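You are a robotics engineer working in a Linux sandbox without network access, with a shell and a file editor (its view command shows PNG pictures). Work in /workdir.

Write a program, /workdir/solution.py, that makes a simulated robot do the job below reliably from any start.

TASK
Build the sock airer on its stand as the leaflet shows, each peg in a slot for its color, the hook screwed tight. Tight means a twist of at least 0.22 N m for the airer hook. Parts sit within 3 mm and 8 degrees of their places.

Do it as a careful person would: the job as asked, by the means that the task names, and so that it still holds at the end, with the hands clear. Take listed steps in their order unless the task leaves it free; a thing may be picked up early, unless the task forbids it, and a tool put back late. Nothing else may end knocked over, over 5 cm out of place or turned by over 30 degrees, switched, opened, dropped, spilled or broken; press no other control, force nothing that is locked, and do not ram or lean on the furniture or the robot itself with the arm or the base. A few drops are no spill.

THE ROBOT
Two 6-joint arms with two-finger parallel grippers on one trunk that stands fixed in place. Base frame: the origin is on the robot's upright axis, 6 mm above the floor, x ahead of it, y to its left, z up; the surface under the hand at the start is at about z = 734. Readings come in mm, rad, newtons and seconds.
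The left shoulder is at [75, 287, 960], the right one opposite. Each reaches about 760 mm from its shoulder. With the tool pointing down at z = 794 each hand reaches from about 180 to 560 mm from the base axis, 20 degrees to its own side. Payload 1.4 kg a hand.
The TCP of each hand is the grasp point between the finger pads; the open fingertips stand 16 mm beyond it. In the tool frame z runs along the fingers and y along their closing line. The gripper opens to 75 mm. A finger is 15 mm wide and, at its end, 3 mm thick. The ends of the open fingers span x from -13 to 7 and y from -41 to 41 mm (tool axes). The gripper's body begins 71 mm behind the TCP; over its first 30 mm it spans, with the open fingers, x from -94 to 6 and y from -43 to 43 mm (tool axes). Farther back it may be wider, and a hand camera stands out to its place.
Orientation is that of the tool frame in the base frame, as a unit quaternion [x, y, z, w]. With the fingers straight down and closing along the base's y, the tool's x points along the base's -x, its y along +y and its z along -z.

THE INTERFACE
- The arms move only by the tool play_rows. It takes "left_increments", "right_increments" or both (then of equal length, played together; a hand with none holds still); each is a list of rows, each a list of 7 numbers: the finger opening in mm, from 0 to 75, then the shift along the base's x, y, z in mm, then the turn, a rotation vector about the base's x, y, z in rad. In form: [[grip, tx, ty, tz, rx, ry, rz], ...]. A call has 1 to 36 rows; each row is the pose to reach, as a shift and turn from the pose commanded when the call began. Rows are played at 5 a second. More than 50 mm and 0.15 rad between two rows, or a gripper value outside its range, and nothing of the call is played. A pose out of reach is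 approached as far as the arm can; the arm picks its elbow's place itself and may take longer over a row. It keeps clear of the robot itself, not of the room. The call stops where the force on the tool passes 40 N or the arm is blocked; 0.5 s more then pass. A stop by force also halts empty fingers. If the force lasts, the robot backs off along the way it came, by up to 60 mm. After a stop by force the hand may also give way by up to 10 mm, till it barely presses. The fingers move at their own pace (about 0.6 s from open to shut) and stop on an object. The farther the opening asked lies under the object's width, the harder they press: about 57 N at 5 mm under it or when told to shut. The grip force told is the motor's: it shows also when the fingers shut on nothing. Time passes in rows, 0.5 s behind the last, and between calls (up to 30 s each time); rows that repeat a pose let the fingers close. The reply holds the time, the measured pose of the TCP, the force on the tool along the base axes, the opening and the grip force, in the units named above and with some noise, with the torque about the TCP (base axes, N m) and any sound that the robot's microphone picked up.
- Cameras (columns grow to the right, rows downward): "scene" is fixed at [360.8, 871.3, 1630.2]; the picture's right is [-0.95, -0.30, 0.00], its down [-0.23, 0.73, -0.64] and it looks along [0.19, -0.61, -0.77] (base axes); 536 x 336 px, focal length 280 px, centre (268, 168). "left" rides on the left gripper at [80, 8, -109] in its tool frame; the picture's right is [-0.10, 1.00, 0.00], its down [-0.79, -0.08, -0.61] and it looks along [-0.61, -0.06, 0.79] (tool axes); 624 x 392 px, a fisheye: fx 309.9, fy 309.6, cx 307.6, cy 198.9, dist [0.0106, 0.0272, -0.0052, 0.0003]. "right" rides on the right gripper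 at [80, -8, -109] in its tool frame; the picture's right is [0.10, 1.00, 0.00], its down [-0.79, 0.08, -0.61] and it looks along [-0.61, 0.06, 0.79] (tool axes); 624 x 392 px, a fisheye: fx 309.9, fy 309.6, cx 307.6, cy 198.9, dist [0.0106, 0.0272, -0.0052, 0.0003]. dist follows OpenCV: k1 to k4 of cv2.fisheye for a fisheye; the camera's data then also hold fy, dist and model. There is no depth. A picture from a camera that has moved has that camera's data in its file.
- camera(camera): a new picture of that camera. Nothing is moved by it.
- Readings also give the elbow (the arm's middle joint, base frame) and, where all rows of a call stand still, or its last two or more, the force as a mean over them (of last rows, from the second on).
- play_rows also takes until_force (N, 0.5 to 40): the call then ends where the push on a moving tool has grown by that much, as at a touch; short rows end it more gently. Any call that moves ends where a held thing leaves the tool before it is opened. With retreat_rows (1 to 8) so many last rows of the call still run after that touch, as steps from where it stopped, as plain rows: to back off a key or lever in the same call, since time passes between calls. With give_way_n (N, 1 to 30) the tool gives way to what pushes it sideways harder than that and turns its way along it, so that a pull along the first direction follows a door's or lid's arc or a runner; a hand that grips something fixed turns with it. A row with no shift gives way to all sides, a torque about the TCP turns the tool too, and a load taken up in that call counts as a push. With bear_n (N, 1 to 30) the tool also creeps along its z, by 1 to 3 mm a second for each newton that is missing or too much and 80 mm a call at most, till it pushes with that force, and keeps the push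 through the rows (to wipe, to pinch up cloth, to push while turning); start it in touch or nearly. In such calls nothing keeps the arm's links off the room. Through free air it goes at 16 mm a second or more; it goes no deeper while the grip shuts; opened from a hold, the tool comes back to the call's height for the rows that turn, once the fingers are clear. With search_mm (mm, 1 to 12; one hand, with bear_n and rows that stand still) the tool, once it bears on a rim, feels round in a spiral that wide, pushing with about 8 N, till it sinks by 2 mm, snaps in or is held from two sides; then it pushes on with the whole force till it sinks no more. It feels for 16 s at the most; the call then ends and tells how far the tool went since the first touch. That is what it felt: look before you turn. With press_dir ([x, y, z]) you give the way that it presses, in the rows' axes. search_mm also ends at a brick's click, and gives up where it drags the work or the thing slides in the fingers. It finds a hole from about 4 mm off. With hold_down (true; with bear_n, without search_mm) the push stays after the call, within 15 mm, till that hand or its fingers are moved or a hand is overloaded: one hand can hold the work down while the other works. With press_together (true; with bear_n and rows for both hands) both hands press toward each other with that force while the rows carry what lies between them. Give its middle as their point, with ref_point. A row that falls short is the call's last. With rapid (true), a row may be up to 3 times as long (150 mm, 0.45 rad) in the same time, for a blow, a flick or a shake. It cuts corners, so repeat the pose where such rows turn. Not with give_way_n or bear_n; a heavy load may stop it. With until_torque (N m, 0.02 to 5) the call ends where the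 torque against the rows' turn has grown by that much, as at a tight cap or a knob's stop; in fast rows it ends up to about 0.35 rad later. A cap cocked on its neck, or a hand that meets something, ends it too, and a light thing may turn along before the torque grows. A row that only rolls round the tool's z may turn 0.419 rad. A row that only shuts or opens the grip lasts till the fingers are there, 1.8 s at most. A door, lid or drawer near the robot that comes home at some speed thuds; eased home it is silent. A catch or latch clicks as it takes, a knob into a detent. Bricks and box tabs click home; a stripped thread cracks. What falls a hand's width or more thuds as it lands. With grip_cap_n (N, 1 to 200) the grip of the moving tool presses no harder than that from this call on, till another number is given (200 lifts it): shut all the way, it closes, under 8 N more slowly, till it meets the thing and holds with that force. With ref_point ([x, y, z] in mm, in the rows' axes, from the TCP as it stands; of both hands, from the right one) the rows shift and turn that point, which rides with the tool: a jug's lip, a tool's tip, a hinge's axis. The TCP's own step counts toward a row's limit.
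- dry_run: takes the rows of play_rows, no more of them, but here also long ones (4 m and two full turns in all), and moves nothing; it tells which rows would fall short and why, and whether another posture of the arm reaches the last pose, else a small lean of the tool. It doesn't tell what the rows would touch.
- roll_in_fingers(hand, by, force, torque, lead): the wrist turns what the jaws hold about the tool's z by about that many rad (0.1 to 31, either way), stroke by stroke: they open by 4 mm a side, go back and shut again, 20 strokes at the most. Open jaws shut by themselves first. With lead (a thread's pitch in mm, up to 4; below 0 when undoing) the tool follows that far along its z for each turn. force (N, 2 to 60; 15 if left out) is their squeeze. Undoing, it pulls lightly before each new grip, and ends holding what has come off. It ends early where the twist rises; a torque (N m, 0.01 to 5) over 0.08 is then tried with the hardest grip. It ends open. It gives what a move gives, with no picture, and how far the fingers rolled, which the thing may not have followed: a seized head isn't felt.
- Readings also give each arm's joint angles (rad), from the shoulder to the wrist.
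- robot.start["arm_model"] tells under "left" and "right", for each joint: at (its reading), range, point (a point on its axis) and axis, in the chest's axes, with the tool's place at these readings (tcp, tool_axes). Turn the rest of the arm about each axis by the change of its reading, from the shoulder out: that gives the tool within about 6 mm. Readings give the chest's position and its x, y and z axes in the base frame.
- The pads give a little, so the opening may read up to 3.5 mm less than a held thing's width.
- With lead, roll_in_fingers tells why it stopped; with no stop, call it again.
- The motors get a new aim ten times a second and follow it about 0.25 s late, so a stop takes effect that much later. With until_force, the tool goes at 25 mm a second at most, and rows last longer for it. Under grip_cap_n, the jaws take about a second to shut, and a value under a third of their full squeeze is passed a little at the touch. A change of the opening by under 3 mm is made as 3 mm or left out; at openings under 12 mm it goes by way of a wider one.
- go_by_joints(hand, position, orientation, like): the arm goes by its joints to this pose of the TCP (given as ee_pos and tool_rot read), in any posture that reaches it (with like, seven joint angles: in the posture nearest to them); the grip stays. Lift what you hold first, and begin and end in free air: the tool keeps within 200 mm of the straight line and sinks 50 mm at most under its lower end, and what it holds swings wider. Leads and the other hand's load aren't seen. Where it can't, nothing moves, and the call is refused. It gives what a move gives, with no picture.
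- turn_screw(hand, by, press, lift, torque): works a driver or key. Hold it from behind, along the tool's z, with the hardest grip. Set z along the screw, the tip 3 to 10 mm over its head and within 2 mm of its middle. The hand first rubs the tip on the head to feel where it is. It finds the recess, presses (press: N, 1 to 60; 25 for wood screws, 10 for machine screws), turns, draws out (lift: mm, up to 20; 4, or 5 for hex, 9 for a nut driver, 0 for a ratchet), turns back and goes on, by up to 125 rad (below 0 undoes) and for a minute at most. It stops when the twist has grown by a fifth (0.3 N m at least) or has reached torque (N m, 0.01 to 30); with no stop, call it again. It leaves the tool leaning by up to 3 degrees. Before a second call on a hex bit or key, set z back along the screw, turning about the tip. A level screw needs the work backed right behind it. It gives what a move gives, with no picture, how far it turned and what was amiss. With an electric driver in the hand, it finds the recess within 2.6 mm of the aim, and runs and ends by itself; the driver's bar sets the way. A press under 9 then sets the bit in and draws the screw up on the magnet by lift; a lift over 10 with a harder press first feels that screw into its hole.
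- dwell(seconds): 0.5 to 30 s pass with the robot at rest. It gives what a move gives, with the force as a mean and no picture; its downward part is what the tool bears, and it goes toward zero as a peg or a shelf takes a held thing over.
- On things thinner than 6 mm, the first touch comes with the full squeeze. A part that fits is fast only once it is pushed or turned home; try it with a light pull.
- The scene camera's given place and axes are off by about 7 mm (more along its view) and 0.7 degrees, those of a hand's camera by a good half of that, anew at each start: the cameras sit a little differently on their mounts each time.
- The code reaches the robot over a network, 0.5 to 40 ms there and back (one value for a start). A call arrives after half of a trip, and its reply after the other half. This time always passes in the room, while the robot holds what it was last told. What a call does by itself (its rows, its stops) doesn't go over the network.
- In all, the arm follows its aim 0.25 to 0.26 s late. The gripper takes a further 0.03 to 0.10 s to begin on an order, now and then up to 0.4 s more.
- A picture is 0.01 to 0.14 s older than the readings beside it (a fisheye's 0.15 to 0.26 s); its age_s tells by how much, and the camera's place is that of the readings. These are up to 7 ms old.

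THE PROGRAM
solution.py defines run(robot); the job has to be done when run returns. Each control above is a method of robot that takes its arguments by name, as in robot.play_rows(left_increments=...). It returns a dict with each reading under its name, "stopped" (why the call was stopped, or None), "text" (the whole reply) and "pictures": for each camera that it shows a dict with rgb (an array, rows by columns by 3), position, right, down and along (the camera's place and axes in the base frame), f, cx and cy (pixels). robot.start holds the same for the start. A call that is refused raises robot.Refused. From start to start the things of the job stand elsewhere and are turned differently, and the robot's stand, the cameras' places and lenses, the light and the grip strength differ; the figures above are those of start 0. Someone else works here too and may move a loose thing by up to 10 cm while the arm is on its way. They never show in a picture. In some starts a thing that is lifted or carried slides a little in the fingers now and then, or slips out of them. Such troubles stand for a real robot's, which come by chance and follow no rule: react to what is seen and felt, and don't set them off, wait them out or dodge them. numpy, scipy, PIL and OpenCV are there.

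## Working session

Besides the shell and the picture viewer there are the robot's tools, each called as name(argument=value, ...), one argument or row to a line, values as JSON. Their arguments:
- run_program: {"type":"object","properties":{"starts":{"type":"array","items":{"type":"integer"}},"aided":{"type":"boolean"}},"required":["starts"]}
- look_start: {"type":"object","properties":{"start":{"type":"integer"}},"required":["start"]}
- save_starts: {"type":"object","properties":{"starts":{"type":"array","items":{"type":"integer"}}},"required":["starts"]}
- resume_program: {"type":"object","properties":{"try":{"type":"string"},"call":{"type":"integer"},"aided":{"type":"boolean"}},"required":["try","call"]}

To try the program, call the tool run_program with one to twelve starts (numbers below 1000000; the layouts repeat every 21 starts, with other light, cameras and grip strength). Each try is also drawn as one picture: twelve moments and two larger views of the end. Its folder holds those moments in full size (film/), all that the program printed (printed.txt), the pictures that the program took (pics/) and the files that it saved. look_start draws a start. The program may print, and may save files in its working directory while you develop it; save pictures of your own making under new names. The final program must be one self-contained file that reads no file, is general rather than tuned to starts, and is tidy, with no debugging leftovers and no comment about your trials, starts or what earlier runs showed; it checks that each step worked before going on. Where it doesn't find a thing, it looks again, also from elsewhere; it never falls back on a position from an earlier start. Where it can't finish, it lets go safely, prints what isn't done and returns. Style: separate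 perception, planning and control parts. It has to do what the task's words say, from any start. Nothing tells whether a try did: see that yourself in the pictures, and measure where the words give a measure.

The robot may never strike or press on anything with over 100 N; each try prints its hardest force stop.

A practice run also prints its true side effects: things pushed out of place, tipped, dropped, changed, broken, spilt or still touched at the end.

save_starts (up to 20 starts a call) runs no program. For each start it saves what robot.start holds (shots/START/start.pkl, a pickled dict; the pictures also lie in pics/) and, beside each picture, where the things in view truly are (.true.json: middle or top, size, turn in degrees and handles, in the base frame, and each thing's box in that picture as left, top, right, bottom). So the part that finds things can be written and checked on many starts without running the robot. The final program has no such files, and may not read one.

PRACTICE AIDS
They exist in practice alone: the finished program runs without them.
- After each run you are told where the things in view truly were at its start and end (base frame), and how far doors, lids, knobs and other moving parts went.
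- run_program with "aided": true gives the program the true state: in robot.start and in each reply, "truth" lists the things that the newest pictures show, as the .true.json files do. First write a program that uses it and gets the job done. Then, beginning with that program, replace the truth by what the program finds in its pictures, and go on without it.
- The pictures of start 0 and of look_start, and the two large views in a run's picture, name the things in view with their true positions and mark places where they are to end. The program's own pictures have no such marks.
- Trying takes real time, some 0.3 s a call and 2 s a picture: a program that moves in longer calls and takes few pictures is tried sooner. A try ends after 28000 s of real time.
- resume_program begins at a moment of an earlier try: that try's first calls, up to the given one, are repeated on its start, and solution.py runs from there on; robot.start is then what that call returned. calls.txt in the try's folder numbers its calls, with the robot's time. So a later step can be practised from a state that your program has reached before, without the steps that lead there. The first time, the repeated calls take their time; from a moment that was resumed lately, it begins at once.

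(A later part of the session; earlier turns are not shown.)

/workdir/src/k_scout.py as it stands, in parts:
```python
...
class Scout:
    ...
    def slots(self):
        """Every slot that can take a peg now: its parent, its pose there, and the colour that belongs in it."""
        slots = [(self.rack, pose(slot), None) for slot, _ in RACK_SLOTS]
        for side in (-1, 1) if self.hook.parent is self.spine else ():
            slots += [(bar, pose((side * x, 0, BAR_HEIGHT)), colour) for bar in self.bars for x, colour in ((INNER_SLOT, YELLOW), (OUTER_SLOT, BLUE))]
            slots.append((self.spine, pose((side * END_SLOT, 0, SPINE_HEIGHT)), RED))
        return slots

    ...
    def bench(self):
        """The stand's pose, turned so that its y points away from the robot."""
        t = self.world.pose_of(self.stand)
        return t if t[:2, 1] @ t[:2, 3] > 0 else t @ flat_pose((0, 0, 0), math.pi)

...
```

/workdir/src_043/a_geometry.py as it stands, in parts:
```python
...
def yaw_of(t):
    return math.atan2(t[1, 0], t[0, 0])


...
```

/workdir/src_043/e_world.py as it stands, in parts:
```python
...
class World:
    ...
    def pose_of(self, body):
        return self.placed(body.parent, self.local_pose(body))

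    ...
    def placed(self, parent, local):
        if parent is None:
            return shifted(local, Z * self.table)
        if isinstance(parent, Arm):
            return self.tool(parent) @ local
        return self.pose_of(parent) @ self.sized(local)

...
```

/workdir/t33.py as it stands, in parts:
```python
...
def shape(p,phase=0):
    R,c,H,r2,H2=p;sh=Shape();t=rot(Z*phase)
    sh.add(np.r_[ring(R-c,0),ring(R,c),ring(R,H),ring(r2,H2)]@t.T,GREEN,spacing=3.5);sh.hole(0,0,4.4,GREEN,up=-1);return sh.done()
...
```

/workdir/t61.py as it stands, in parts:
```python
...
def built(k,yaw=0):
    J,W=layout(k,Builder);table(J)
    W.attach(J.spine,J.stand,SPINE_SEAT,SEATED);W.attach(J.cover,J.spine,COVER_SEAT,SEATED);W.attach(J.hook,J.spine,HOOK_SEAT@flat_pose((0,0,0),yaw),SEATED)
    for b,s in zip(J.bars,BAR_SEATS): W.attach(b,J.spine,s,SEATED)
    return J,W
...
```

```bash
cd /workdir && cat src/l_worker.py
```

```text
# =============================================================================
# The worker: takes, puts, slides and turns one part, looking before and after each step.
# =============================================================================

SLIP = sigmas(2, 0.3, 2, 0.7, 2.5, 0.7)
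ON_STUD = sigmas(0.2, 0.2, 0.8, 0.4, 0.4, 0.5)
FRAME_PLAY = {SPINE: sigmas(0.5, 0.5, 0.7, 1.2, 0.6, 0.5), BAR: sigmas(0.3, 0.3, 0.3, 0.3, 0.6, 1.0), COVER: sigmas(0.3, 0.3, 0.3, 0.3, 0.2, 0.4)}
SQUEEZE, SLIP_PIXELS = 8.0, 1.0
SEAT_TOLERANCE = 2.5
LOOSE_LENGTH = 16.0  # of a peg, that goes into a slot before the fit gets snug
TIGHT_TWIST = 0.45


class Worker(Scout):
    def looseness(self, body):
        """How a body may have shifted since it was last touched."""
        if isinstance(body.parent, Arm):
            return np.sqrt(np.kron(np.eye(2), body.local[:3, :3] ** 2) @ SLIP ** 2)
        return body.sigma / 4

    def expect(self, hand, body, share=None):
        """Looks whether a body still lies where it was. Where little of it shows, this share of its edges will do."""
        self.world.loosen(body, self.looseness(body))
        if not self.observe(hand, body):
            support = hand.view.support.get(body, Support())
            if not share or support.share < share and support.count > 20:
                self.world.lose(body)
                raise Trouble(f'the {body.name} is not where it was')

    def check_grip(self, hand, toward=None):
        """Looks how the part sits in the fingers now, and at the body that it is to go on."""
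        world, body = self.world, hand.held
        self.observe(hand, *filter(None, [toward]))
        view, before = hand.view, world.save()
        edges = view.picture.predict_edges(world.camera(view), world.solid(body), [world.solid(body)])
        slips = [pose((x, 0, z), rot(Y * pitch * DEG)) for x, z, pitch in grid((0, -6, 6, -13, 13), (0, 6, -6), (0, -9, 9, -20, 20)).T]
        slips += [pose(r=rot(Y * side * pitch * DEG)) for side in (-1, 1) for pitch in range(30, 100, 10)]
        places = [(0, hand.arm, slip @ hand.first_hold, self.looseness(body)) for slip in slips]
        found = self.adopt_best(body, places[:1], [view]) or self.adopt_best(body, places[1:], [view])
        moved = np.abs(world.residuals(view, body, edges)[0]).max(initial=0)
        note('    grip', found, '%.1f px' % moved, difference(body.local, places[0][2]) / np.r_[1, 1, 1, DEG, DEG, DEG])
        if moved < SLIP_PIXELS:
            world.restore(before)
        elif moved > 6 * SLIP_PIXELS:
            hand.first_hold = body.local

    def shake_frame(self):
        """Allows for the play in the frame after it has been touched."""
        for body in filter(self.knows, self.strips):
            if body.root is self.stand:
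                self.world.loosen(body, FRAME_PLAY[body.shape])

    def take(self, hand, leg):
        world, source = self.world, leg.source
        body = source.body

        def target(height=0.0):
            return shifted(world.pose_of(body) @ leg.grasp, Z * height)

        hand.grip = min(FULL_GAP, leg.width + source.play)
        self.go(hand, hand.arm.readings_for(target(HOVER + 8)))
        self.expect(hand, body, 0.35 if body.parent else None)
        hand.move_to(target(14))
        hand.settle(target(14), 1.5, 3)
        hand.nudge(difference(target(1), hand.tool), 7)
        self.expect(hand, body, 0.3)
        if not hand.settle(target(), 1.0):
            raise Trouble(f'the fingers did not get round the {body.name}')
        hand.set_grip(leg.width - SQUEEZE)
        if abs(hand.gap - leg.width + 1) > 4:
            hand.set_grip(leg.width + source.play)
            raise Trouble(f'the {body.name} is not between the fingers')
        off = difference(inv(hand.tool) @ target(), np.eye(4)) * (1, 0, 1, 0, 1, 0)
        world.attach(body, hand.arm, nudged(np.eye(4), off) @ inv(leg.grasp), np.zeros(6))
        hand.held, hand.held_width, hand.planned, hand.first_hold = body, hand.gap, leg.grasp, body.local
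        hand.rise(source.lift)
        self.check_grip(hand)

    def look_past(self, hand, goal):
        """Looks at a goal from both sides, where the held part hides less of it."""
        tool = self.over(hand, goal, goal.lift)
        for side in (1, -1):
            q = hand.arm.readings_for(shifted(tool, side * 50 * tool[:3, 1] + 10 * Z))
            if hand.arm.slack(q) > 0.03 and self.space().clearance(hand.arm.true_tool(q), self.balls(hand)) > 12:
                self.go(hand, q)
                self.check_grip(hand, goal.parent)

    def over(self, hand, goal, height=0.0):
        """The tool's pose that holds its part so high over a goal."""
        return shifted(self.world.placed(goal.parent, goal.local), Z * height) @ hand.hold

    def lower(self, hand, goal, push, enough=0.0):
        foot = apply(hand.held.local, Z * hand.held.shape.low[2] * self.world.scale)
        return hand.lower(self.over(hand, goal), foot, goal.depth, push, enough)

    def put(self, hand, goal):
        body = hand.held
        finish = self.lay_down if not goal.parent else self.start_thread if goal.turn else self.plug_in if body in self.pegs else self.set_on_pins
        for attempt in range(4):
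            if goal.parent and (attempt or body.shape in (SPINE, COVER)):
                self.look_past(hand, goal)
            self.go(hand, hand.arm.readings_for(self.over(hand, goal, goal.lift)))
            self.check_grip(hand, goal.parent)
            hand.move_to(self.over(hand, goal, goal.depth + 10))
            if goal.parent:
                self.check_grip(hand, goal.parent)
                if all(other is body for other in hand.view.support):
                    raise Trouble(f'the place for the {body.name} is not in sight')
            if finish(hand, goal):
                return
            hand.press(0.0)
            hand.move_to(self.over(hand, goal, goal.lift), -1.0)
            self.shake_frame()
        raise Trouble(f'the {body.name} does not go into its place')

    def lay_down(self, hand, goal):
        left = self.lower(hand, goal, 3.0)
        hand.press(1.5)
        self.check_grip(hand)
        note('left %.1f' % left, 'off', difference(self.world.pose_of(hand.held), goal.place) / np.r_[1, 1, 1, DEG, DEG, DEG])
        return hand.tool[2, 3] < self.over(hand, goal, 5.0)[2, 3]

    def set_on_pins(self, hand, goal):
        left, before = self.lower(hand, goal, 6.0), np.inf
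        while SEAT_TOLERANCE < left < before - 4:
            note('blocked %.1f' % left)
            self.check_grip(hand)
            hand.rub(self.over(hand, goal), 2.0, 5.0)
            hand.press(3.0)
            left, before = self.lower(hand, goal, 8.0), left
        hand.press(1.5)
        self.check_grip(hand)
        note('left %.1f' % left, 'off', difference(self.world.pose_of(hand.held), goal.place) / np.r_[1, 1, 1, DEG, DEG, DEG])
        return hand.tool[2, 3] < self.over(hand, goal, SEAT_TOLERANCE)[2, 3]

    def plug_in(self, hand, goal):
        def enters():
            hand.move_to(self.over(hand, goal, goal.depth - LOOSE_LENGTH), 0.5, 4.0)
            note('entry %.1f' % (hand.tool - self.over(hand, goal, goal.depth))[2, 3], (hand.tool - self.over(hand, goal))[:2, 3])
            return hand.tool[2, 3] < self.over(hand, goal, goal.depth - 0.55 * LOOSE_LENGTH)[2, 3]

        self.lower(hand, goal, 2.5, goal.depth - 2)
        if not enters():
            hand.rub(self.over(hand, goal), 1.2, 3.5)
            if not enters():
                return False
        cap_to_slot = (self.world.placed(goal.parent, goal.local) - self.over(hand, goal) @ hand.held.local)[:3, 3]
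        part_way = goal.local is not goal.rest
        left = hand.push_home(shifted(self.over(hand, goal), cap_to_slot / (1 + part_way)), goal.depth - LOOSE_LENGTH, part_way)
        note('left %.1f at %.1f N' % (left, hand.push))
        hand.press(1.0)
        return left < goal.depth - LOOSE_LENGTH

    def start_thread(self, hand, goal):
        self.lower(hand, goal, 3.0)
        hand.rub(self.over(hand, goal), 1.5, 2.0)
        note('rubbed', (hand.tool - self.over(hand, goal))[:3, 3])
        self.turn_knob(hand, goal.turn, 3.0)
        hand.press(1.5)
        note('turned', (self.world.pose_of(hand.held) - goal.place)[:3, 3])
        return hand.is_caught()

    def let_go(self, hand, goal):
        world, body = self.world, hand.held
        local, hand.held = world.local_to(goal.parent, world.pose_of(body)), None
        if goal.turn:
            world.attach(body, goal.parent, flat_pose(goal.local[:3, 3], yaw_of(local)), ON_STUD)
        elif goal.parent:
            world.attach(body, goal.parent, goal.rest, SEATED if goal.depth else ON_TABLE)
        else:
            world.attach(body, None, settled(body.shape, world.scale, local), ON_TABLE if body in self.strips else ROLLED_ABOUT)
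        hand.set_grip(hand.held_width + goal.play)
        hand.rise(HOVER + 8)
        self.confirm(hand, body)

    def confirm(self, hand, body):
        """Looks whether a part that was let go lies where it should; a peg may stand proud of its slot."""
        def shows_in(views):
            return self.adopt_best(body, [(0, *place)], views) if slot is None else self.find_in_slot(body, place[0], slot, views)

        world, point, place = self.world, self.world.pose_of(body)[:3, 3], (body.parent, body.local, body.sigma)
        slot = self.slot_of(body) if body in self.pegs and body.parent else None
        if body.root is self.stand:
            self.shake_frame()
        self.observe(hand, *filter(None, [body.parent]), without=body)
        world.lose(body)
        if not (shows_in([hand.view]) or shows_in(self.look_around(point, 2))):
            raise Trouble(f'the {body.name} did not stay where it was put')
        note('seat', difference(body.local, place[1]) / np.r_[1, 1, 1, DEG, DEG, DEG])

    def touch(self, body, arm, tool, push):
        """Sets shut fingers down on or beside a body, and returns the hand."""
        hand, local = self.hands[arm], inv(self.world.pose_of(body)) @ tool
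        hand.grip = 0.0
        self.go(hand, arm.readings_for(shifted(tool, Z * HOVER)))
        self.expect(hand, body, 0.45)
        hand.lower(pose((self.world.pose_of(body) @ local)[:3, 3], tool[:3, :3]), Z * TIP_REACH, 0, push)
        return hand

    def shove(self, body, push):
        """Pushes a part over the table with the fingertips, and looks where it has got to."""
        world = self.world
        self.mishaps.append(push.touch[1])
        hand = self.touch(body, *push.touch, 2.5)
        end = shifted(hand.tool, (push.contact + push.way - apply(hand.tool, Z * TIP_REACH)) * (1, 1, 0))
        hand.move_to(end, 2.0, 7.0)
        hand.move_to(shifted(end, Z * HOVER - 8 * unit(push.way)))
        world.attach(body, None, world.local_to(None, push.place), body.sigma)
        views = self.look_around(push.place[:3, 3], 3, 260)
        world.lose(body)
        self.search([body], views)
        note('shoved', self.knows(body) and difference(world.pose_of(body), push.place) / np.r_[1, 1, 1, DEG, DEG, DEG])

    def press_home(self, peg):
        way = -Z * self.pride(peg)
        plan = plan_touch(list(self.hands), self.space([peg]), [apply(self.world.pose_of(peg), Z * CAP[2] * self.world.scale)], way)
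        if not plan:
            raise Stuck('no hand can press the peg home')
        hand = self.touch(peg, *plan, 4.0)
        hand.push_home(shifted(hand.tool, -Z * self.pride(peg)), PEG_REACH)
        hand.press(0.0)
        hand.rise(HOVER + 8)
        self.confirm(hand, peg)

    # ----- the hook on its stud

    def arc(self, tool, angle, step):
        """Poses of a tool that goes clockwise round the stud."""
        axis = pose(apply(self.world.pose_of(self.spine), Z * STUD_TOP))
        return [axis @ flat_pose((0, 0, 0), -a) @ inv(axis) @ tool for a in np.linspace(0, angle, 2 + int(abs(angle) / step))[1:]]

    def turn_knob(self, hand, angle, push):
        """Turns the held knob clockwise until it resists; returns the angle that is left."""
        start = hand.tool
        hand.glide(self.arc(start, angle, 0.04), push, until_torque=0.2)
        return wrap(angle + yaw_of(hand.tool @ inv(start)) - 2) + 2

    def withstands(self, hand, twist):
        """Twists the held knob so hard, again and again; tells whether it stops giving way."""
        hand.glide([hand.tool], 1.0, -twist)
        for _ in range(4):
            start = hand.tool
            hand.glide([start], 1.0, -twist)
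            note('   gave %.2f' % (yaw_of(hand.tool @ inv(start)) / DEG), hand.twist)
            if abs(yaw_of(hand.tool @ inv(start))) < 0.4 * DEG and -hand.twist > 0.8 * twist:
                return True
        return False

    def sight_hook(self, hand):
        """Looks how far down the hook is and which way its loop faces."""
        world, hook = self.world, self.hook
        self.observe(hand, without=hook)
        turned = [hook.local @ flat_pose((0, 0, 0), yaw * DEG) for yaw in range(-30, 31, 2)]
        contrast = Sight.of(world, hand.view, world.bodies).wire_contrast([world.placed(self.spine, t) for t in turned], world.scale)
        best = turned[np.argmax(contrast - 0.02 * np.linspace(-1, 1, len(turned)) ** 2)]
        note('   loop', np.argmax(contrast) * 2 - 30, '%.2f' % contrast.max(), 'z %.1f' % hook.local[2, 3])
        return self.adopt_best(hook, [(0, self.spine, flat_pose(Z * best[2, 3], yaw_of(best)), ON_STUD)], [hand.view])

    def stroke(self, hand, grasp, width, low, high):
        """Takes the knob at a yaw up to `high`, with the loop between the pads, and turns it to `low`. Tells whether it is tight."""
        world, hook = self.world, self.hook

        def target(yaw, height):
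            return flat_pose(world.pose_of(hook)[:3, 3] + Z * height, yaw) @ grasp

        yaws = np.arange(high, low + 0.35, -0.02)
        yaw = yaws[np.argmax(np.abs(wrap(yaws - yaw_of(world.pose_of(hook)), math.pi)) < 42 * DEG)]
        hand.grip = width + HOOK_PLAY
        now = (low + high) / 2 + wrap(yaw_of(hand.tool @ inv(grasp)) - (low + high) / 2)
        if norm(difference(hand.tool, target(now, 0))) < 12:
            hand.glide(self.arc(target(now, 4), now - yaw, 0.1))
        else:
            self.go(hand, hand.arm.readings_for(target(yaw, HOVER)))
            self.sight_hook(hand)
            hand.move_to(target(yaw, 4))
        self.sight_hook(hand)
        hand.settle(target(yaw, 1.5), 1.3, 4)
        hand.set_grip(width - SQUEEZE)
        if hand.gap < width - 5:
            hand.set_grip(width + HOOK_PLAY)
            raise Trouble('the knob is not between the fingers')
        left, tight = yaw - low, False
        for _ in range(8):
            left = self.turn_knob(hand, left, 2.0)
            tight = (hand.reply['stopped'] or -hand.twist > 0.3) and self.withstands(hand, TIGHT_TWIST)
            if tight or left < 0.25:
                break
        hand.press(0.5)
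        hook.local = hook.local @ flat_pose((0, 0, 0), yaw_of(hand.tool @ inv(grasp)) - yaw)
        hand.set_grip(width + HOOK_PLAY)
        return tight
```

```bash
cd /workdir && cat src/m_builder.py
```

```text
# =============================================================================
# The porter: gets a part to where it is wanted, whatever happens on the way.
# =============================================================================

BAR_SEATS = [flat_pose((x, 0, SPINE_HEIGHT), math.pi / 2) for x in (0, -NOTCH_PITCH, NOTCH_PITCH)]
SPINE_SEAT, COVER_SEAT = pose(Z * POST_TOP), pose(Z * (SPINE_HEIGHT + BAR_HEIGHT))
HOOK_SEAT = pose(Z * (SPINE_HEIGHT + BAR_HEIGHT + COVER_HEIGHT))
THREAD_LEAD_IN, PERCH = 3.0, 55.0
TIME_ALLOWED = 3600.0


class Porter(Worker):
    def ghosts(self):
        """The airer's frame as it will stand."""
        world = self.world
        spine = world.placed(self.stand, SPINE_SEAT)
        parts = [(SPINE, np.eye(4)), (COVER, COVER_SEAT)] + [(BAR, seat) for seat in BAR_SEATS]
        return [(shape, spine @ world.sized(seat), world.scale) for shape, seat in parts]

    def under_airer(self, shape, place):
        points = apply(place, shape_balls(shape, self.world.scale)[:, :3])
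        points[:, 2] = self.world.table + POST_TOP + SPINE_HEIGHT
        return Space(0, self.ghosts(), fixtures=()).box_distances(points).min() < 30

    def room_around(self, body, solids=()):
        """For each cell of the table, how far it is from the rim, from other bodies and from the hull of these solids."""
        world, top, free = self.world, self.top, self.table_top.copy()
        for other in world.bodies:
            if other is not body and (other.parent is None or other in self.pegs):
                free &= ~top.footprint(*world.solid(other))
        if solids:
            free &= ~top.region(np.vstack([apply(t, shape_balls(shape, scale)[:, :3]) for shape, t, scale in solids]))
        return cv2.distanceTransform(free.astype(np.uint8), cv2.DIST_L2, 5) * top.CELL

    # ----- stations

    def source(self, body):
        place = self.world.pose_of(body)
        upright = place[2, 2] > UPRIGHT
        depth = PEG_REACH * self.world.scale if upright and body in self.pegs else np.clip(body.local[2, 3] - 20, 0, 35)
        return Station(body.parent, body.local, place, depth, play=HOOK_PLAY if upright and body is self.hook else JAW_PLAY, body=body)

    def seats(self, parent, local, depth, yaws=(0, math.pi)):
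        turned = [local @ flat_pose((0, 0, 0), yaw) for yaw in yaws]
        return [Station(parent, one, self.world.placed(parent, one), depth * self.world.scale, rest=one) for one in turned]

    def cover_seats(self, parent, spine):
        """A cover that can't be put on at one go is laid on the bars beside its seat, where it can be taken anew in any way."""
        seats = self.seats(parent, spine @ COVER_SEAT, STUD_TOP - COVER_SEAT[2, 3])
        for offset in (-PERCH, PERCH) if self.cover.parent is not self.spine else ():
            seats += [replace(seat, cost=REGRASP_COST + 3) for seat in self.seats(parent, spine @ shifted(COVER_SEAT, Y * offset), 0)]
        return seats

    def slot_seats(self, parent, slot):
        """A peg may be let go before it is right down; it stays there and can be pressed home."""
        seats = self.seats(parent, slot, PEG_REACH)
        for seat, height in itertools.product(seats[:], (8, 16, 25, 34)):
            local = shifted(seat.rest, Z * height)
            seats.append(Station(parent, local, self.world.placed(parent, local), seat.depth - height, 2 + height / 30, rest=seat.rest))
        return seats

    def spare_slots(self):
        """Only the rack's: a peg that is pulled out of the airer lifts that off its stand."""
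        return [seat for slot, _ in RACK_SLOTS if not self.peg_in(self.rack, pose(slot)) for seat in self.seats(self.rack, pose(slot), PEG_REACH)]

    def stud_seats(self, parent, spine):
        """The hook is started on the stud with as long a turn as can be."""
        seats = []
        for turn in (175, 135, 100, 70):
            for seat in self.seats(parent, spine @ pose(Z * (STUD_TOP - THREAD_LEAD_IN)), THREAD_LEAD_IN, np.arange(0, 360, 15) * DEG):
                seat.turn, seat.cost, seat.play = turn * DEG, (175 - turn) / 50, HOOK_PLAY
                seats.append(seat)
        return seats

    def stops(self, body, attitudes, count=200):
        """Free places on the table, away from where the airer stands."""
        world = self.world
        attitudes = [resting(body.shape, world.scale, r, np.zeros(2)) for r in attitudes]
        found = free_places(self.top, self.room_around(body, self.ghosts()), shape_balls(body.shape, world.scale), attitudes, self.hands, count)
        play = HOOK_PLAY if body is self.hook and attitudes[0][2, 2] > UPRIGHT else JAW_PLAY
        return [Station(None, local, world.placed(None, local), play=play,
                        cost=0.03 * max(0, 45 - left) + norm((local - world.pose_of(body))[:2, 3]) / 800) for local, left in found]

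    def standing_stops(self, up):
        """Places where the lying hook can be stood up; it may be let go leaning a little."""
        stops = self.stops(self.hook, [rot(unit(np.cross(up, Z)) * lean * DEG) for lean in (0, -8, 8, -15, 15)], 600)
        for stop in stops:
            stop.cost += 15 * (1 - stop.local[2, 2])
            stop.righted = self.world.placed(None, settled(HOOK, self.world.scale, stop.local))
        return stops

    # ----- routes

    def plan(self, sources, goals, aside=False):
        """The legs that take one of the sources' bodies to a goal. With `aside`, the last leg has to wait until the frame stands."""
        world, body, arms = self.world, sources[0].body, list(self.hands)
        holder = self.hands.get(body.parent)
        attitude = (holder.taken_from if holder else sources[0].place)[:3, :3]
        upright = attitude[2, 2] > UPRIGHT
        grasps = Grasps.of(pinches_of(body.shape, world.scale, attitude[2]) + ([holder.grasp] if holder else []),
                           [] if upright else pinches_of(body.shape, world.scale, Z))
        without = [body] if all(source.body is body for source in sources) else []
        space, later = self.space(without), self.space(without, self.ghosts()) if aside else None
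        waiting = [replace(source, cost=source.cost + OVERHANG_COST * self.under_airer(body.shape, source.place))
                   for source in sources if not holder] if aside else sources
        cost, legs = plan_route(arms, grasps, later or space, waiting, goals)
        if cost > REGRASP_COST + 1 and not (holder and legs):
            stops = self.spare_slots() if body in self.pegs else []
            if body is self.hook and not upright:
                stops += self.standing_stops(attitude[2])
            if not (body in self.pegs and upright):
                stops += self.stops(body, [settled(body.shape, world.scale, pose(r=attitude))[:3, :3]])
            cost, legs = min((cost, legs), plan_route(arms, grasps, space, sources, goals, stops, later), key=lambda route: route[0])
            if not legs and isinstance(body.parent, Body):
                cost, legs = plan_route(arms, grasps, space, sources, goals, stops, reserve=0.5)
        note('route', body.name, '%.1f' % cost, [(leg.arm.side, '%.0f' % np.degrees(np.arccos(-leg.grasp[2, 2])), 'w%.0f' % leg.width, leg.grasp[:3, 3], leg.goal.place[:3, 3], leg.goal.cost) for leg in legs])
        return legs

    def slide(self, body, goals, aside):
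        """Pushes a part that no hand can take toward the nearest place where one can."""
        source, room = self.source(body), self.room_around(body)
        routes = push_routes(list(self.hands), self.space([body]), self.world.solid(body), lambda points: room[self.top.cells(points)])
        if not routes:
            raise Stuck(f'no hand gets at the {body.name}')
        options = [replace(source, place=place, cost=cost, push=push) for cost, place, push in routes]
        push = next((leg.source for leg in self.plan(options, goals, aside)), options[0]).push
        note('push', push.contact, push.way, push.touch[0].side)
        self.shove(body, push)

    def advance(self, bodies, goals, aside=False):
        """Moves one of the bodies one leg toward a goal. Returns it if it has got there or, with `aside`, can wait where it is."""
        astray = [body for body in bodies if not self.knows(body) or isinstance(body.parent, Arm) or body.local[2, 2] < 0.99]
        bodies = sorted(astray, key=self.knows)[-1:] or bodies
        self.find(bodies[0])
        goals = goals()
        legs = self.plan([self.source(body) for body in bodies], goals, aside)
        if not legs:
            if isinstance(bodies[0].parent, Arm):
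                self.set_down(self.hands[bodies[0].parent])
            elif bodies[0].parent:
                raise Stuck(f'no hand gets the {bodies[0].name} to its place')
            else:
                self.slide(bodies[0], goals, aside)
            return None
        if aside and len(legs) == 1:
            return bodies[0]
        hand, body, goal = self.hands[legs[0].arm], legs[0].source.body, legs[0].goal
        if not hand.held:
            hand.taken_from = legs[0].source.place
            with self.attempt_at(legs[0].source.place @ legs[0].grasp):
                self.take(hand, legs[0])
            if not plan_route([hand.arm], Grasps.of([hand.grasp]), self.space(), [self.source(body)], [goal])[1]:
                goal = next((leg.goal for leg in self.plan([self.source(body)], goals, aside)), goal)
        self.deliver(hand, goal)
        return body if goal in goals else None

    def deliver(self, hand, goal):
        with self.attempt_at(goal.place @ hand.hold):
            self.put(hand, goal)
            self.let_go(hand, goal)

    @contextlib.contextmanager
    def attempt_at(self, tool):
        try:
            yield
        except Trouble:
            self.mishaps.append(tool)
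            raise

    def set_down(self, hand):
        """Lays what a hand holds on the table, as it comes."""
        world, body = self.world, hand.held
        attitudes = [rot(Y * pitch * DEG) @ DOWN @ body.local[:3, :3] for pitch in range(-50, 21, 10)]
        stops = self.stops(body, attitudes, 400)
        for stop in stops:
            stop.cost += apply(stop.local, body.shape.bounds.mean((0, 1)))[2] / 10
        legs = plan_route([hand.arm], Grasps.of([hand.grasp]), self.space(), [self.source(body)], stops)[1]
        if not legs:
            raise Stuck(f'there is no room to put the {body.name} down')
        self.deliver(hand, legs[0].goal)

    def insist(self, step, tries=12):
        """Repeats a step until it returns something."""
        reason = 'it takes too many moves'
        for attempt in range(tries):
            if attempt > 1 and max(hand.reply['time_s'] for hand in self.hands.values()) > TIME_ALLOWED:
                raise OutOfTime(f'time is up and {reason}')
            try:
                result = step()
                if result:
                    return result
            except (Trouble, self.robot.Refused) as trouble:
                reason = trouble
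                print(f'Trying again: {trouble}')
                self.back_off()
        raise Stuck(reason)

    def back_off(self):
        for hand in set(self.hands.values()) - self.parked:
            if self.space().clearance(hand.tool, self.balls(hand)) < 20:
                with contextlib.suppress(Trouble, self.robot.Refused):
                    hand.rise(HOVER + 8)


# =============================================================================
# The builder: the leaflet's steps.
# =============================================================================

class Builder(Porter):
    def clear_site(self):
        """Moves the loose parts to where they can be taken from once the frame stands over the table."""
        def bar_seats():
            return [one for seat in BAR_SEATS for one in self.seats(self.stand, SPINE_SEAT @ seat, STUD_TOP - seat[2, 3])]

        waiting = [(self.hook, lambda: self.stud_seats(self.stand, SPINE_SEAT)), *((bar, bar_seats) for bar in self.bars),
                   (self.cover, lambda: self.cover_seats(self.stand, SPINE_SEAT))]
        for body, goals in 2 * waiting:
            with contextlib.suppress(Stuck):
                self.insist(lambda: self.advance([body], goals, aside=True), 7)
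            self.empty_hands()

    def fit_spine(self):
        self.insist(lambda: self.advance([self.spine], lambda: self.seats(self.stand, SPINE_SEAT, POST_PIN_TOP - POST_TOP)))

    def fit_bars(self):
        bars = list(self.bars)
        for seat, top in zip(BAR_SEATS, (STUD_TOP, SIDE_PIN_TOP, SIDE_PIN_TOP)):
            bars.remove(self.insist(lambda: self.advance(bars, lambda: self.seats(self.spine, seat, top - SPINE_HEIGHT))))

    def fit_cover(self):
        cover = self.cover
        self.insist(lambda: self.advance([cover], lambda: self.cover_seats(self.spine, np.eye(4))) and abs(cover.local[1, 3]) < PERCH / 2)

    def screw_hook(self):
        world, hook = self.world, self.hook
        if not (self.knows(hook) and hook.parent is self.spine or self.advance([hook], lambda: self.stud_seats(self.spine, np.eye(4)))):
            return False
        plan = plan_strokes(list(self.hands), self.space([hook]), world.placed(self.spine, HOOK_SEAT)[:3, 3] + 2 * Z, world.scale)
        if not plan:
            raise Stuck('no hand can turn the hook')
        note('strokes', plan[0].side, np.degrees(np.arccos(-plan[1][2, 2])), np.degrees(plan[3:]))
        hand = self.hands[plan[0]]
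        try:
            tight = any(self.stroke(hand, *plan[1:]) for _ in range(25))
        finally:
            hand.rise(HOVER + 8)
            self.confirm(hand, hook)
        return tight and hook.local[2, 3] - HOOK_SEAT[2, 3] < SEAT_TOLERANCE

    def fit_hook(self):
        self.insist(self.screw_hook)

    def fill_slot(self, parent, slot, pegs):
        """Does the next thing that it takes to get one of the pegs right down into a slot. Returns the peg once it is."""
        for peg in pegs:
            self.find(peg)
        peg = self.peg_in(parent, slot)
        if not peg or self.pride(peg) > PEG_REACH - LOOSE_LENGTH:
            self.advance([peg] if peg else pegs, lambda: self.slot_seats(parent, slot))
        elif self.pride(peg) > SEAT_TOLERANCE:
            self.press_home(peg)
        else:
            return peg
        return None

    def fit_pegs(self, colour):
        """Fills the slots of one colour from the back to the front, so that no peg stands in the way of the next."""
        def order(entry):
            x, y, _ = (inv(self.bench()) @ self.world.placed(*entry[:2]))[:3, 3]
            return 0.2 * abs(x) - y

        slots = [entry[:2] for entry in sorted(self.slots(), key=order) if entry[2] == colour]
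        present = [self.peg_in(*slot) for slot in slots]
        spare = [peg for peg in self.pegs if peg.shape is PEGS[colour] and peg not in present]
        for slot, there in zip(slots, present):
            pegs = [there] if there else spare
            try:
                if pegs:
                    self.insist(lambda: self.fill_slot(*slot, pegs), 16)
            except Stuck as reason:
                print(f'Leaving a slot for later: {reason}')
                self.empty_hands()
                spare = [peg for peg in spare if self.knows(peg) and peg.parent]
            spare = [peg for peg in spare if not (self.knows(peg) and peg.root is self.stand)]

    def open_slots(self):
        """Looks the airer over, and counts the slots without a peg of their colour right down."""
        world = self.world
        self.shake_frame()
        views = [view for x in (-80, 80) for view in self.look_around(apply(self.bench(), (x, 0, POST_TOP + STUD_TOP)), 3)]
        for peg in self.pegs:
            if self.knows(peg) and peg.parent and peg.root is self.stand:
                parent, slot = peg.parent, self.slot_of(peg)
                world.lose(peg)
                self.find_in_slot(peg, parent, slot, views)
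                note('inspected', self.knows(peg), peg.local[:3, 3])
        pegs = [(self.peg_in(parent, slot), colour) for parent, slot, colour in self.slots() if colour]
        return sum(not peg or peg.shape is not PEGS[colour] or self.pride(peg) > SEAT_TOLERANCE for peg, colour in pegs)

    def make_good(self):
        for attempt in range(3):
            count = self.open_slots()
            if not count:
                return
            for colour in PEGS if attempt < 2 else ():
                self.fit_pegs(colour)
        raise Stuck(f'{count} of the slots lack their peg')

    def empty_hands(self):
        for hand in self.hands.values():
            self.insist(lambda: not hand.held or self.set_down(hand), 4)

    def withdraw(self):
        self.empty_hands()
        for hand in self.hands.values():
            self.insist(lambda: self.park(hand) or True, 3)

    def steps(self):
        return [('looking round', self.survey), ('clearing the site', self.clear_site), ('the spine on the stand', self.fit_spine),
                ('the cross bars', self.fit_bars), ('the cover strip', self.fit_cover), ('the hook screwed tight', self.fit_hook),
                ('the yellow pegs', lambda: self.fit_pegs(YELLOW)), ('the blue pegs', lambda: self.fit_pegs(BLUE)),
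                ('the red pegs', lambda: self.fit_pegs(RED)), ('every peg seen in its slot', self.make_good)]


def run(robot):
    builder = Builder(robot)
    steps = builder.steps()
    try:
        while steps:
            steps[0][1]()
            print(f'Done: {steps.pop(0)[0]}')
    except (Stuck, Trouble, OutOfTime, robot.Refused) as reason:
        print(f'Not done, as {reason}: ' + ', '.join(name for name, _ in steps))
    try:
        builder.withdraw()
    except (Stuck, OutOfTime) as reason:
        print(f'The hands are not clear, as {reason}')
```

```bash
cd /workdir && cat exp.py harness.py dry3.sh t46.py l2.sh lg.sh t61.py
```

```text
import sys
sys.path.insert(0,'/workdir')
from harness import *
globals().update({k:v for k,v in A.__dict__.items() if not k.startswith('_') and k!='run'})
U=np.r_[1,1,1,DEG,DEG,DEG]
def verbose(rob):
    play=Hand.play
    def play2(h,aims,**k):
        t=h.reply['time_s'];r=play(h,aims,**k);log('   play',rob.calls,len(aims),'%.1fs'%(h.reply['time_s']-t),'tool',h.tool[:3,3],'f',h.exerted([0,1,2]),'tw %.2f/%.2f'%(h.twist,-h.reply[h.side+'_ft_torque'][2]),'F',np.array(h.reply[h.side+'_ft_force']),'gap',h.gap,k or '',r or '');return r
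    Hand.play=play2
"""development only"""
import sys,os,time,pickle,io,types,glob
os.environ['OMP_NUM_THREADS']='1';os.environ['OPENBLAS_NUM_THREADS']='1'
import numpy as np,cv2
np.set_printoptions(precision=1,suppress=True,linewidth=200)
A=types.ModuleType('airer');sys.modules['airer']=A
for f in sorted(glob.glob('/workdir/src/*.py')): exec(compile(open(f).read(),f,'exec'),A.__dict__)
SH={'BAR':A.BAR,'SPINE':A.SPINE,'COVER':A.COVER,'STAND':A.STAND,'RACK':A.RACK,'HOOK':A.HOOK,**{'P%d'%k:v for k,v in A.PEGS.items()}}
class Rob:
    def __init__(s,robot,calls=0): s.truth=None;s.r=robot;s.start=robot.start;s.Refused=robot.Refused;s.calls=calls;s.last=robot.start
    def __getattr__(s,n):
        def f(**k):
            s.calls+=1;r=getattr(s.r,n)(**k)
            if n!='camera': s.last=r
            if n=='camera': s.pic=r['pictures'][k['camera']];s.truth=r.get('truth')
            extra=[l for l in r['text'].split('\n') if not l.startswith(('time_s','left_','right_','chest')) and l.strip() and 'joints allow' not in l and not l.startswith('stops so far')]
            if n!='camera' and (r.get('stopped') or extra): log('  call',s.calls,n,r.get('stopped'),' | '.join(extra)[:300])
            return r
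        return f
LOG=open('log.txt','a') if os.getcwd()!='/workdir' else sys.stdout
def log(*a): print(*a,file=LOG,flush=True)
def dump(obj,path,light=False):
    class P(pickle.Pickler):
        def persistent_id(s,o):
            if isinstance(o,A.Shape): return [k for k,v in SH.items() if v is o][0]
            if isinstance(o,Rob): return 'robot'
            if light and isinstance(o,A.TopView): return 'none'
    P(open(path,'wb')).dump(obj)
def load(path,robot=None):
    class U(pickle.Unpickler):
        def persistent_load(s,k): return robot if k=='robot' else SH.get(k)
    return U(open(path,'rb')).load()
def overlay(W,view,rgb,zoom=2):
    im=cv2.resize(rgb[...,::-1],None,fx=zoom,fy=zoom,interpolation=cv2.INTER_CUBIC);c=W.camera(view);sol={b:W.solid(b) for b in W.bodies}
    for b in W.bodies:
        e=view.picture.predict_edges(c,sol[b],sol.values());s=view.support.get(b)
        col=(0,0,255) if s is None or not s.good else (255,0,255) if isinstance(b.parent,A.Arm) else (0,160,0)
        for p in e.pixel: cv2.circle(im,tuple((((p+0.5)*zoom-0.5)*8).astype(int)),9,col,-1,cv2.LINE_AA,3)
    return im
NAMES={'spine':'airer spine','cross bar':'cross bar','cover strip':'cover strip','peg':'peg','hook':'hook','stand':'stand'}
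def versus(W,truth):
    if isinstance(truth,dict): truth=truth.get('things',[])
    out=[];pegs=[]
    for b in W.bodies:
        c=A.apply(W.pose_of(b),W.scale*(b.shape.low+b.shape.high)/2)
        T=[t for t in truth if NAMES.get(b.name,'?') in t['name'] and 'centre' in t]
        if not T: continue
        t=min(T,key=lambda t:A.norm(c-t['centre']));d=c-t['centre']
        if A.norm(d)>25: continue
        if b.name=='peg' and b.parent is not None and getattr(b.parent,'name','')=='rack': pegs.append(d);continue
        out.append('%s%s%s'%(b.name[:5],'*' if isinstance(b.parent,A.Arm) else '',d))
    return ' '.join(out)+(' rackpegs%s'%np.mean(pegs,0) if pegs else '')
def install(job,rob):
    os.makedirs('dbg',exist_ok=True);look=A.Scout.look;observe=A.Scout.observe;state={}
    def look2(J,h):
        v=look(J,h);W=J.world
        if J.top is not None: dump((W,v.arm,v.posture,dict(rob.pic,truth=rob.truth)),'dbg/%04d.pkl'%rob.calls);state['before']={b:A.inv(W.camera(v))@W.pose_of(b) for b in W.bodies}
        return v
    def observe2(J,h,*bodies,**k):
        r=observe(J,h,*bodies,**k);W=J.world;v=h.view;before=state['before']
        cv2.imwrite('dbg/%04d.jpg'%rob.calls,overlay(W,v,rob.pic['rgb']),[1,88])
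        log('  look',rob.calls,v.arm.side[0],'' if r else 'BAD','%.2f'%A.Support.pooled(v.support.values()).share,' '.join('%s%s:%d/%.2f/%d/%.2f d%.1f'%(b.name[:5],'*' if isinstance(b.parent,A.Arm) else '',s.count,s.share,s.cross_count,s.cross_share,A.norm(A.difference(A.inv(W.camera(v))@W.pose_of(b),before[b])[:3])) for b,s in v.support.items() if b in W.bodies and (b in bodies or isinstance(b.parent,A.Arm) or (not s.good and s.count>25 and b.name!='peg'))))
        if rob.truth: log('    truth',versus(W,rob.truth))
        return r
    A.Scout.look=look2;A.Scout.observe=observe2
A.note=log
def checkpoint(job,rob,name):
    dump((job,rob.calls),'ck_%s.pkl'%name);log('checkpoint',name,'call',rob.calls,'cpu %.0f'%time.process_time())
def begin(robot,cls,ck=None):
    rob=Rob(robot)
    if ck: job,rob.calls=load(ck,rob)
    else: job=cls(rob)
    install(job,rob);return job,rob
#!/bin/bash
# dry3.sh K...   two at a time
printf "%s\n" "$@" | xargs -P2 -I{} sh -c 'QUIET=1 timeout 500 python3 t46.py {} > v/dry{}.txt 2>&1'; for k in "$@"; do cat v/dry$k.txt; done | sed 's/pe\([0-9]\)/\1/g' | cut -c1-330
"""offline dry run of the plans, with teleporting hands"""
from t20 import *
import sys,traceback
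class Dry(Builder):
    def take(s,h,leg):
        b=leg.source.body;s.world.postures[h.arm]=Posture(h.arm.readings_for(shifted(leg.source.place,Z*leg.source.lift)@leg.grasp),np.zeros(6),leg.width)
        s.world.attach(b,h.arm,inv(leg.grasp),np.zeros(6));h.held,h.held_width,h.planned=b,leg.width,leg.grasp;b.local=nudged(np.eye(4),s.rng.normal(size=6)*(1.5,0,1.5,0,.03,0)*(b in s.pegs))@b.local;h.grip=leg.width
        s.out.append(h.side[0]+b.name[:2]+'%d'%(np.degrees(np.arccos(-(leg.source.place@leg.grasp)[2,2]))+.5)+('x' if b in s.pegs and leg.width>19*s.world.scale else ''))
    def put(s,h,g):
        if not find_way(h.arm,h.q,h.arm.readings_for(shifted(g.place,Z*g.lift)@inv(h.held.local)),s.space(),s.balls(h)): s.out[-1]+='NOWAY'
    def let_go(s,h,g):
        b,h.held=h.held,None
        s.out[-1]+='_' if g.parent is None else 'R' if g.parent is s.rack else 'T%d'%(g.turn/DEG) if g.turn else '^%.1f'%g.cost if g.cost else ''
        s.world.attach(b,g.parent,settled(b.shape,s.world.scale,g.local) if g.parent is None else g.local,SEATED)
    def shove(s,b,p):
        s.out.append('PUSH%s(%d,%d)%s%d'%(b.name[:2],*p.way[:2],p.touch[0].side[0],np.degrees(np.arccos(-p.touch[1][2,2]))));s.mishaps.append(p.touch[1])
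        b.local=s.world.local_to(None,nudged(p.place,s.rng.normal(size=6)*(4,4,0,0,0,.08)))
    def stroke(s,h,g,w,lo,hi):
        s.out.append('screw %s%d/%d'%(h.side[0],np.degrees(np.arccos(-g[2,2])),(hi-lo)/DEG));s.hook.local=HOOK_SEAT@flat_pose((0,0,0),s.yaw);h.rise=lambda *a:None;return True
    def press_home(s,peg):
        p=plan_touch(list(s.hands),s.space([peg]),[apply(s.world.pose_of(peg),Z*CAP[2]*s.world.scale)],-Z*s.pride(peg));s.out[-1]+='P%s%d'%(p[0].side[0],np.degrees(np.arccos(-p[1][2,2]))) if p else 'NOPRESS'
        peg.local=s.slot_of(peg)
    def open_slots(s): return 0
    def confirm(s,*a): pass
if __name__=='__main__':
  if len(sys.argv)!=2 or os.environ.get("QUIET"): A.note=lambda *a:None
  for k in map(int,sys.argv[1:] or range(21)):
    J,W=layout(k,Dry);table(J);J.out=[];J.rng=np.random.default_rng(k);J.yaw=k;t=time.time()
    for name,step in J.steps()[1:]:
        try: step();J.out.append('|')
        except Stuck as e: J.out.append('STUCK %s'%e)
    print(k,'%.0fs'%(time.time()-t),*J.out,flush=True)
#!/bin/bash
# notes only, plus BAD looks
/workdir/lg.sh $1 ${2:-0} ${3:-99999} ${4:-150} | grep -v "^ play\|^ truth\|^ grip True [0-3]\.\|^ gave\|^ loop" | awk '$1!="look" || $4=="BAD"'
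#!/bin/bash
# lg.sh run from to
f=$(ls -d /workdir/runs/$1*|head -1)/log.txt
awk -v a=${2:-0} -v b=${3:-99999} '{ if ($1=="play"||$1=="look"||$1=="call") n=$2; if (n>=a && n<=b) print }' $f | sed 's/  */ /g; s/\[ /[/g; s/array//g; s/ \]/]/g' | cut -c1-${4:-190}
from t20 import *
import sys
def built(k,yaw=0):
    J,W=layout(k,Builder);table(J)
    W.attach(J.spine,J.stand,SPINE_SEAT,SEATED);W.attach(J.cover,J.spine,COVER_SEAT,SEATED);W.attach(J.hook,J.spine,HOOK_SEAT@flat_pose((0,0,0),yaw),SEATED)
    for b,s in zip(J.bars,BAR_SEATS): W.attach(b,J.spine,s,SEATED)
    return J,W
if __name__=='__main__':
  for k in map(int,sys.argv[1:]):
    J,W=built(k);G=Grasps.of(pinches_of(PEGS[BLUE],W.scale,Z));arms=list(J.hands)
    for parent,slot,col in J.slots():
        p=(inv(J.bench())@W.placed(parent,slot))[:3,3]
        if not col or p[1]<20 or abs(p[0])>20: continue
        seats=J.slot_seats(parent,slot);T=cost_table(arms,G,J.space(),seats,1);out=[]
        for yaw in range(0,180,30):
            J.hook.local=HOOK_SEAT@flat_pose((0,0,0),yaw*DEG);sp=J.space();best=(-99,'')
            for i,w in np.argwhere(np.isfinite(T)):
                a,g=divmod(w,len(G.tools));t=seats[i].place@G.tools[g]
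                best=max(best,(room_for(sp,arms[a],G.widths[g]+12,t,seats[i].lift),'%s%.0f%s^%.0f'%(arms[a].side[0],np.degrees(np.arccos(-t[2,2])),'x'*int(G.widths[g]>19*W.scale),(seats[i].local-seats[i].rest)[2,3])))
            out.append('%.0f %s'%best)
        print(k,p[:2].round(),np.isfinite(T).sum(),' | '.join(out))
```

```bash
cd /workdir && cat t20.py && cat > t77.py <<'E'
from t61 import *
for k in range(21):
    J,W=built(k)
    P=np.array([W.placed(p,s)[:3,3] for p,s,c in J.slots() if c])
    b=J.bench()
    print(k,'table %.0f scale %.3f'%(W.table,W.scale),'stand',b[:2,3],'yaw %.0f'%(yaw_of(b)/DEG),'min x',P[P[:,0].argmin()],'rack',W.pose_of(J.rack)[:2,3])
E
python3 t77.py
```

```text
from lay import *
def table(J):
    W=J.world;b=J.bench()
    J.top=TopView([],W.table);kit=np.vstack([apply(t,shape_balls(sh,s)[:,:3]) for sh,t,s in map(W.solid,W.bodies)]);kit=apply(inv(b),kit)
    J.table_top=J.top.region(apply(b,corners((kit[:,0].min()-80,min(-222,kit[:,1].min()-20),0),(max(640,kit[:,0].max()+140),max(130,kit[:,1].max()+15),1))))
if __name__=='__main__':
  for k in map(int,sys.argv[1:]):
    J,W=layout(k,Builder);table(J);t=time.time();print(k,[b.name for b in W.bodies if b.name not in('peg','stand','rack') and J.in_the_way(b)])
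    for b in J.bars:
        if J.in_the_way(b): J.route([b],J.seats(J.stand,SPINE_SEAT@BAR_SEATS[0],33),True)
    if J.in_the_way(J.cover): J.route([J.cover],J.seats(J.stand,SPINE_SEAT@COVER_SEAT,21),True)
    legs=J.route([J.hook],J.standing_stops(J.hook));print(time.time()-t)
    for l in legs or []: print([np.degrees(np.arccos(-(s.place@l.grasp)[2,2])).round() for s in (l.source,l.goal)],np.degrees(np.arccos(l.goal.local[2,2])))
0 table 737 scale 0.995 stand [568.1 116.6] yaw -96 min x [443.8  30.1 837.5] rack [ 452.4 -199. ]
1 table 733 scale 0.979 stand [497.2  81.5] yaw -96 min x [375.2  -4.4 831.5] rack [ 384.6 -232.8]
2 table 738 scale 0.953 stand [432.3 149. ] yaw -88 min x [318.7 239.7 833.7] rack [ 365.2 -179.1]
3 table 738 scale 1.002 stand [238.9 505.7] yaw -47 min x [ 86.5 501.1 839.7] rack [400.7 212.9]
4 table 742 scale 1.081 stand [418.6 168.3] yaw -84 min x [283.5 262.8 850.3] rack [ 372.  -164.4]
5 table 737 scale 1.067 stand [495.  184.2] yaw -90 min x [371.8  78.  844.1] rack [ 413.8 -140.2]
6 table 739 scale 0.930 stand [497.8 158. ] yaw -96 min x [381.5  77.1 832.6] rack [ 382.3 -156.5]
7 table 735 scale 0.961 stand [492.7 148.5] yaw -84 min x [372.6 232.1 832.1] rack [ 447.3 -185.5]
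8 table 732 scale 0.917 stand [531.3 164.6] yaw -97 min x [416.   86.1 824.7] rack [ 413.9 -147.6]
9 table 743 scale 1.049 stand [472.9  90.3] yaw -92 min x [349.1 -10.6 848.7] rack [ 381.3 -233.4]
10 table 733 scale 0.946 stand [488.2 170.7] yaw -94 min x [372.4  84.9 828.1] rack [ 381.7 -149.4]
11 table 735 scale 0.936 stand [481.1  37.9] yaw -96 min x [363.5 -43.1 829.6] rack [ 364.9 -276.8]
12 table 736 scale 0.962 stand [533.7 150.5] yaw -89 min x [421.4 244.7 832.7] rack [ 459. -177.]
13 table 730 scale 0.943 stand [573.3  35.1] yaw -92 min x [462.  -55.5 825.3] rack [ 481.8 -287.1]
14 table 739 scale 1.023 stand [576.2  85.1] yaw -90 min x [458.1 -16.4 842.3] rack [ 493.2 -240. ]
15 table 740 scale 0.937 stand [466.7  41.2] yaw -94 min x [353.3 -45.4 834.8] rack [ 366.  -278.7]
16 table 741 scale 0.955 stand [588.6  52.7] yaw -96 min x [469.1 -30.1 838.1] rack [ 472.9 -260.6]
17 table 738 scale 0.986 stand [443.5 269.3] yaw -85 min x [321.9 357.5 837. ] rack [392.4 -62.3]
18 table 742 scale 1.010 stand [478.4 106. ] yaw -93 min x [357.7  10.6 843.5] rack [ 382.4 -215.2]
19 table 737 scale 1.022 stand [511.7  17.6] yaw -93 min x [389.3 -78.8 840.3] rack [ 415.4 -303.5]
20 table 745 scale 0.950 stand [452.3  82.4] yaw -95 min x [335.5  -3.2 840.2] rack [ 344.5 -235.4]
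```

```bash
cd /workdir && ls runs | tail -70 | tr '\n' ' '; ls shots/3 shots/3/pics; python3 -c "
import cv2,glob
fs=sorted(glob.glob('shots/3/pics/*.png'));print(fs)
ims=[cv2.imread(f) for f in fs]
import numpy as np
s=[i for i in ims if i.shape[1]==536][0]
cv2.imwrite('v/m.png',cv2.resize(s,None,fx=2.5,fy=2.5,interpolation=cv2.INTER_CUBIC))"
```

```text
009_start0 009_start10 009_start2 009_start4 009_start5 009_start6 009_start7 009_start8 009_start9 010_start11 010_start12 010_start13 010_start14 010_start15 010_start16 010_start17 010_start18 010_start19 010_start20 011_start1 011_start2 012_start1 012_start4 013_start5 014_start1 015_start1 016_start1 017_start1 018_start1 019_start1 020_start1 021_start1 022_start0 022_start1 022_start19 023_start1 024_start1 025_start1 026_start1 027_start1 028_start1 029_start1 030_start1 031_start1 032_start1 033_start1 034_start1 035_start1 036_start4 037_start4 038_start1 039_start1 039_start13 039_start2 040_start1 040_start2 041_start0 041_start2 041_start25 041_start27 042_start0 042_start1 043_start1 043_start11 043_start13 043_start17 043_start20 043_start5 043_start7 043_start9 shots/3:
pics
start.pkl

shots/3/pics:
000_left.json
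000_left.png
000_left.true.json
000_right.json
000_right.png
000_right.true.json
000_scene.json
000_scene.png
000_scene.true.json
['shots/3/pics/000_left.png', 'shots/3/pics/000_right.png', 'shots/3/pics/000_scene.png']
```

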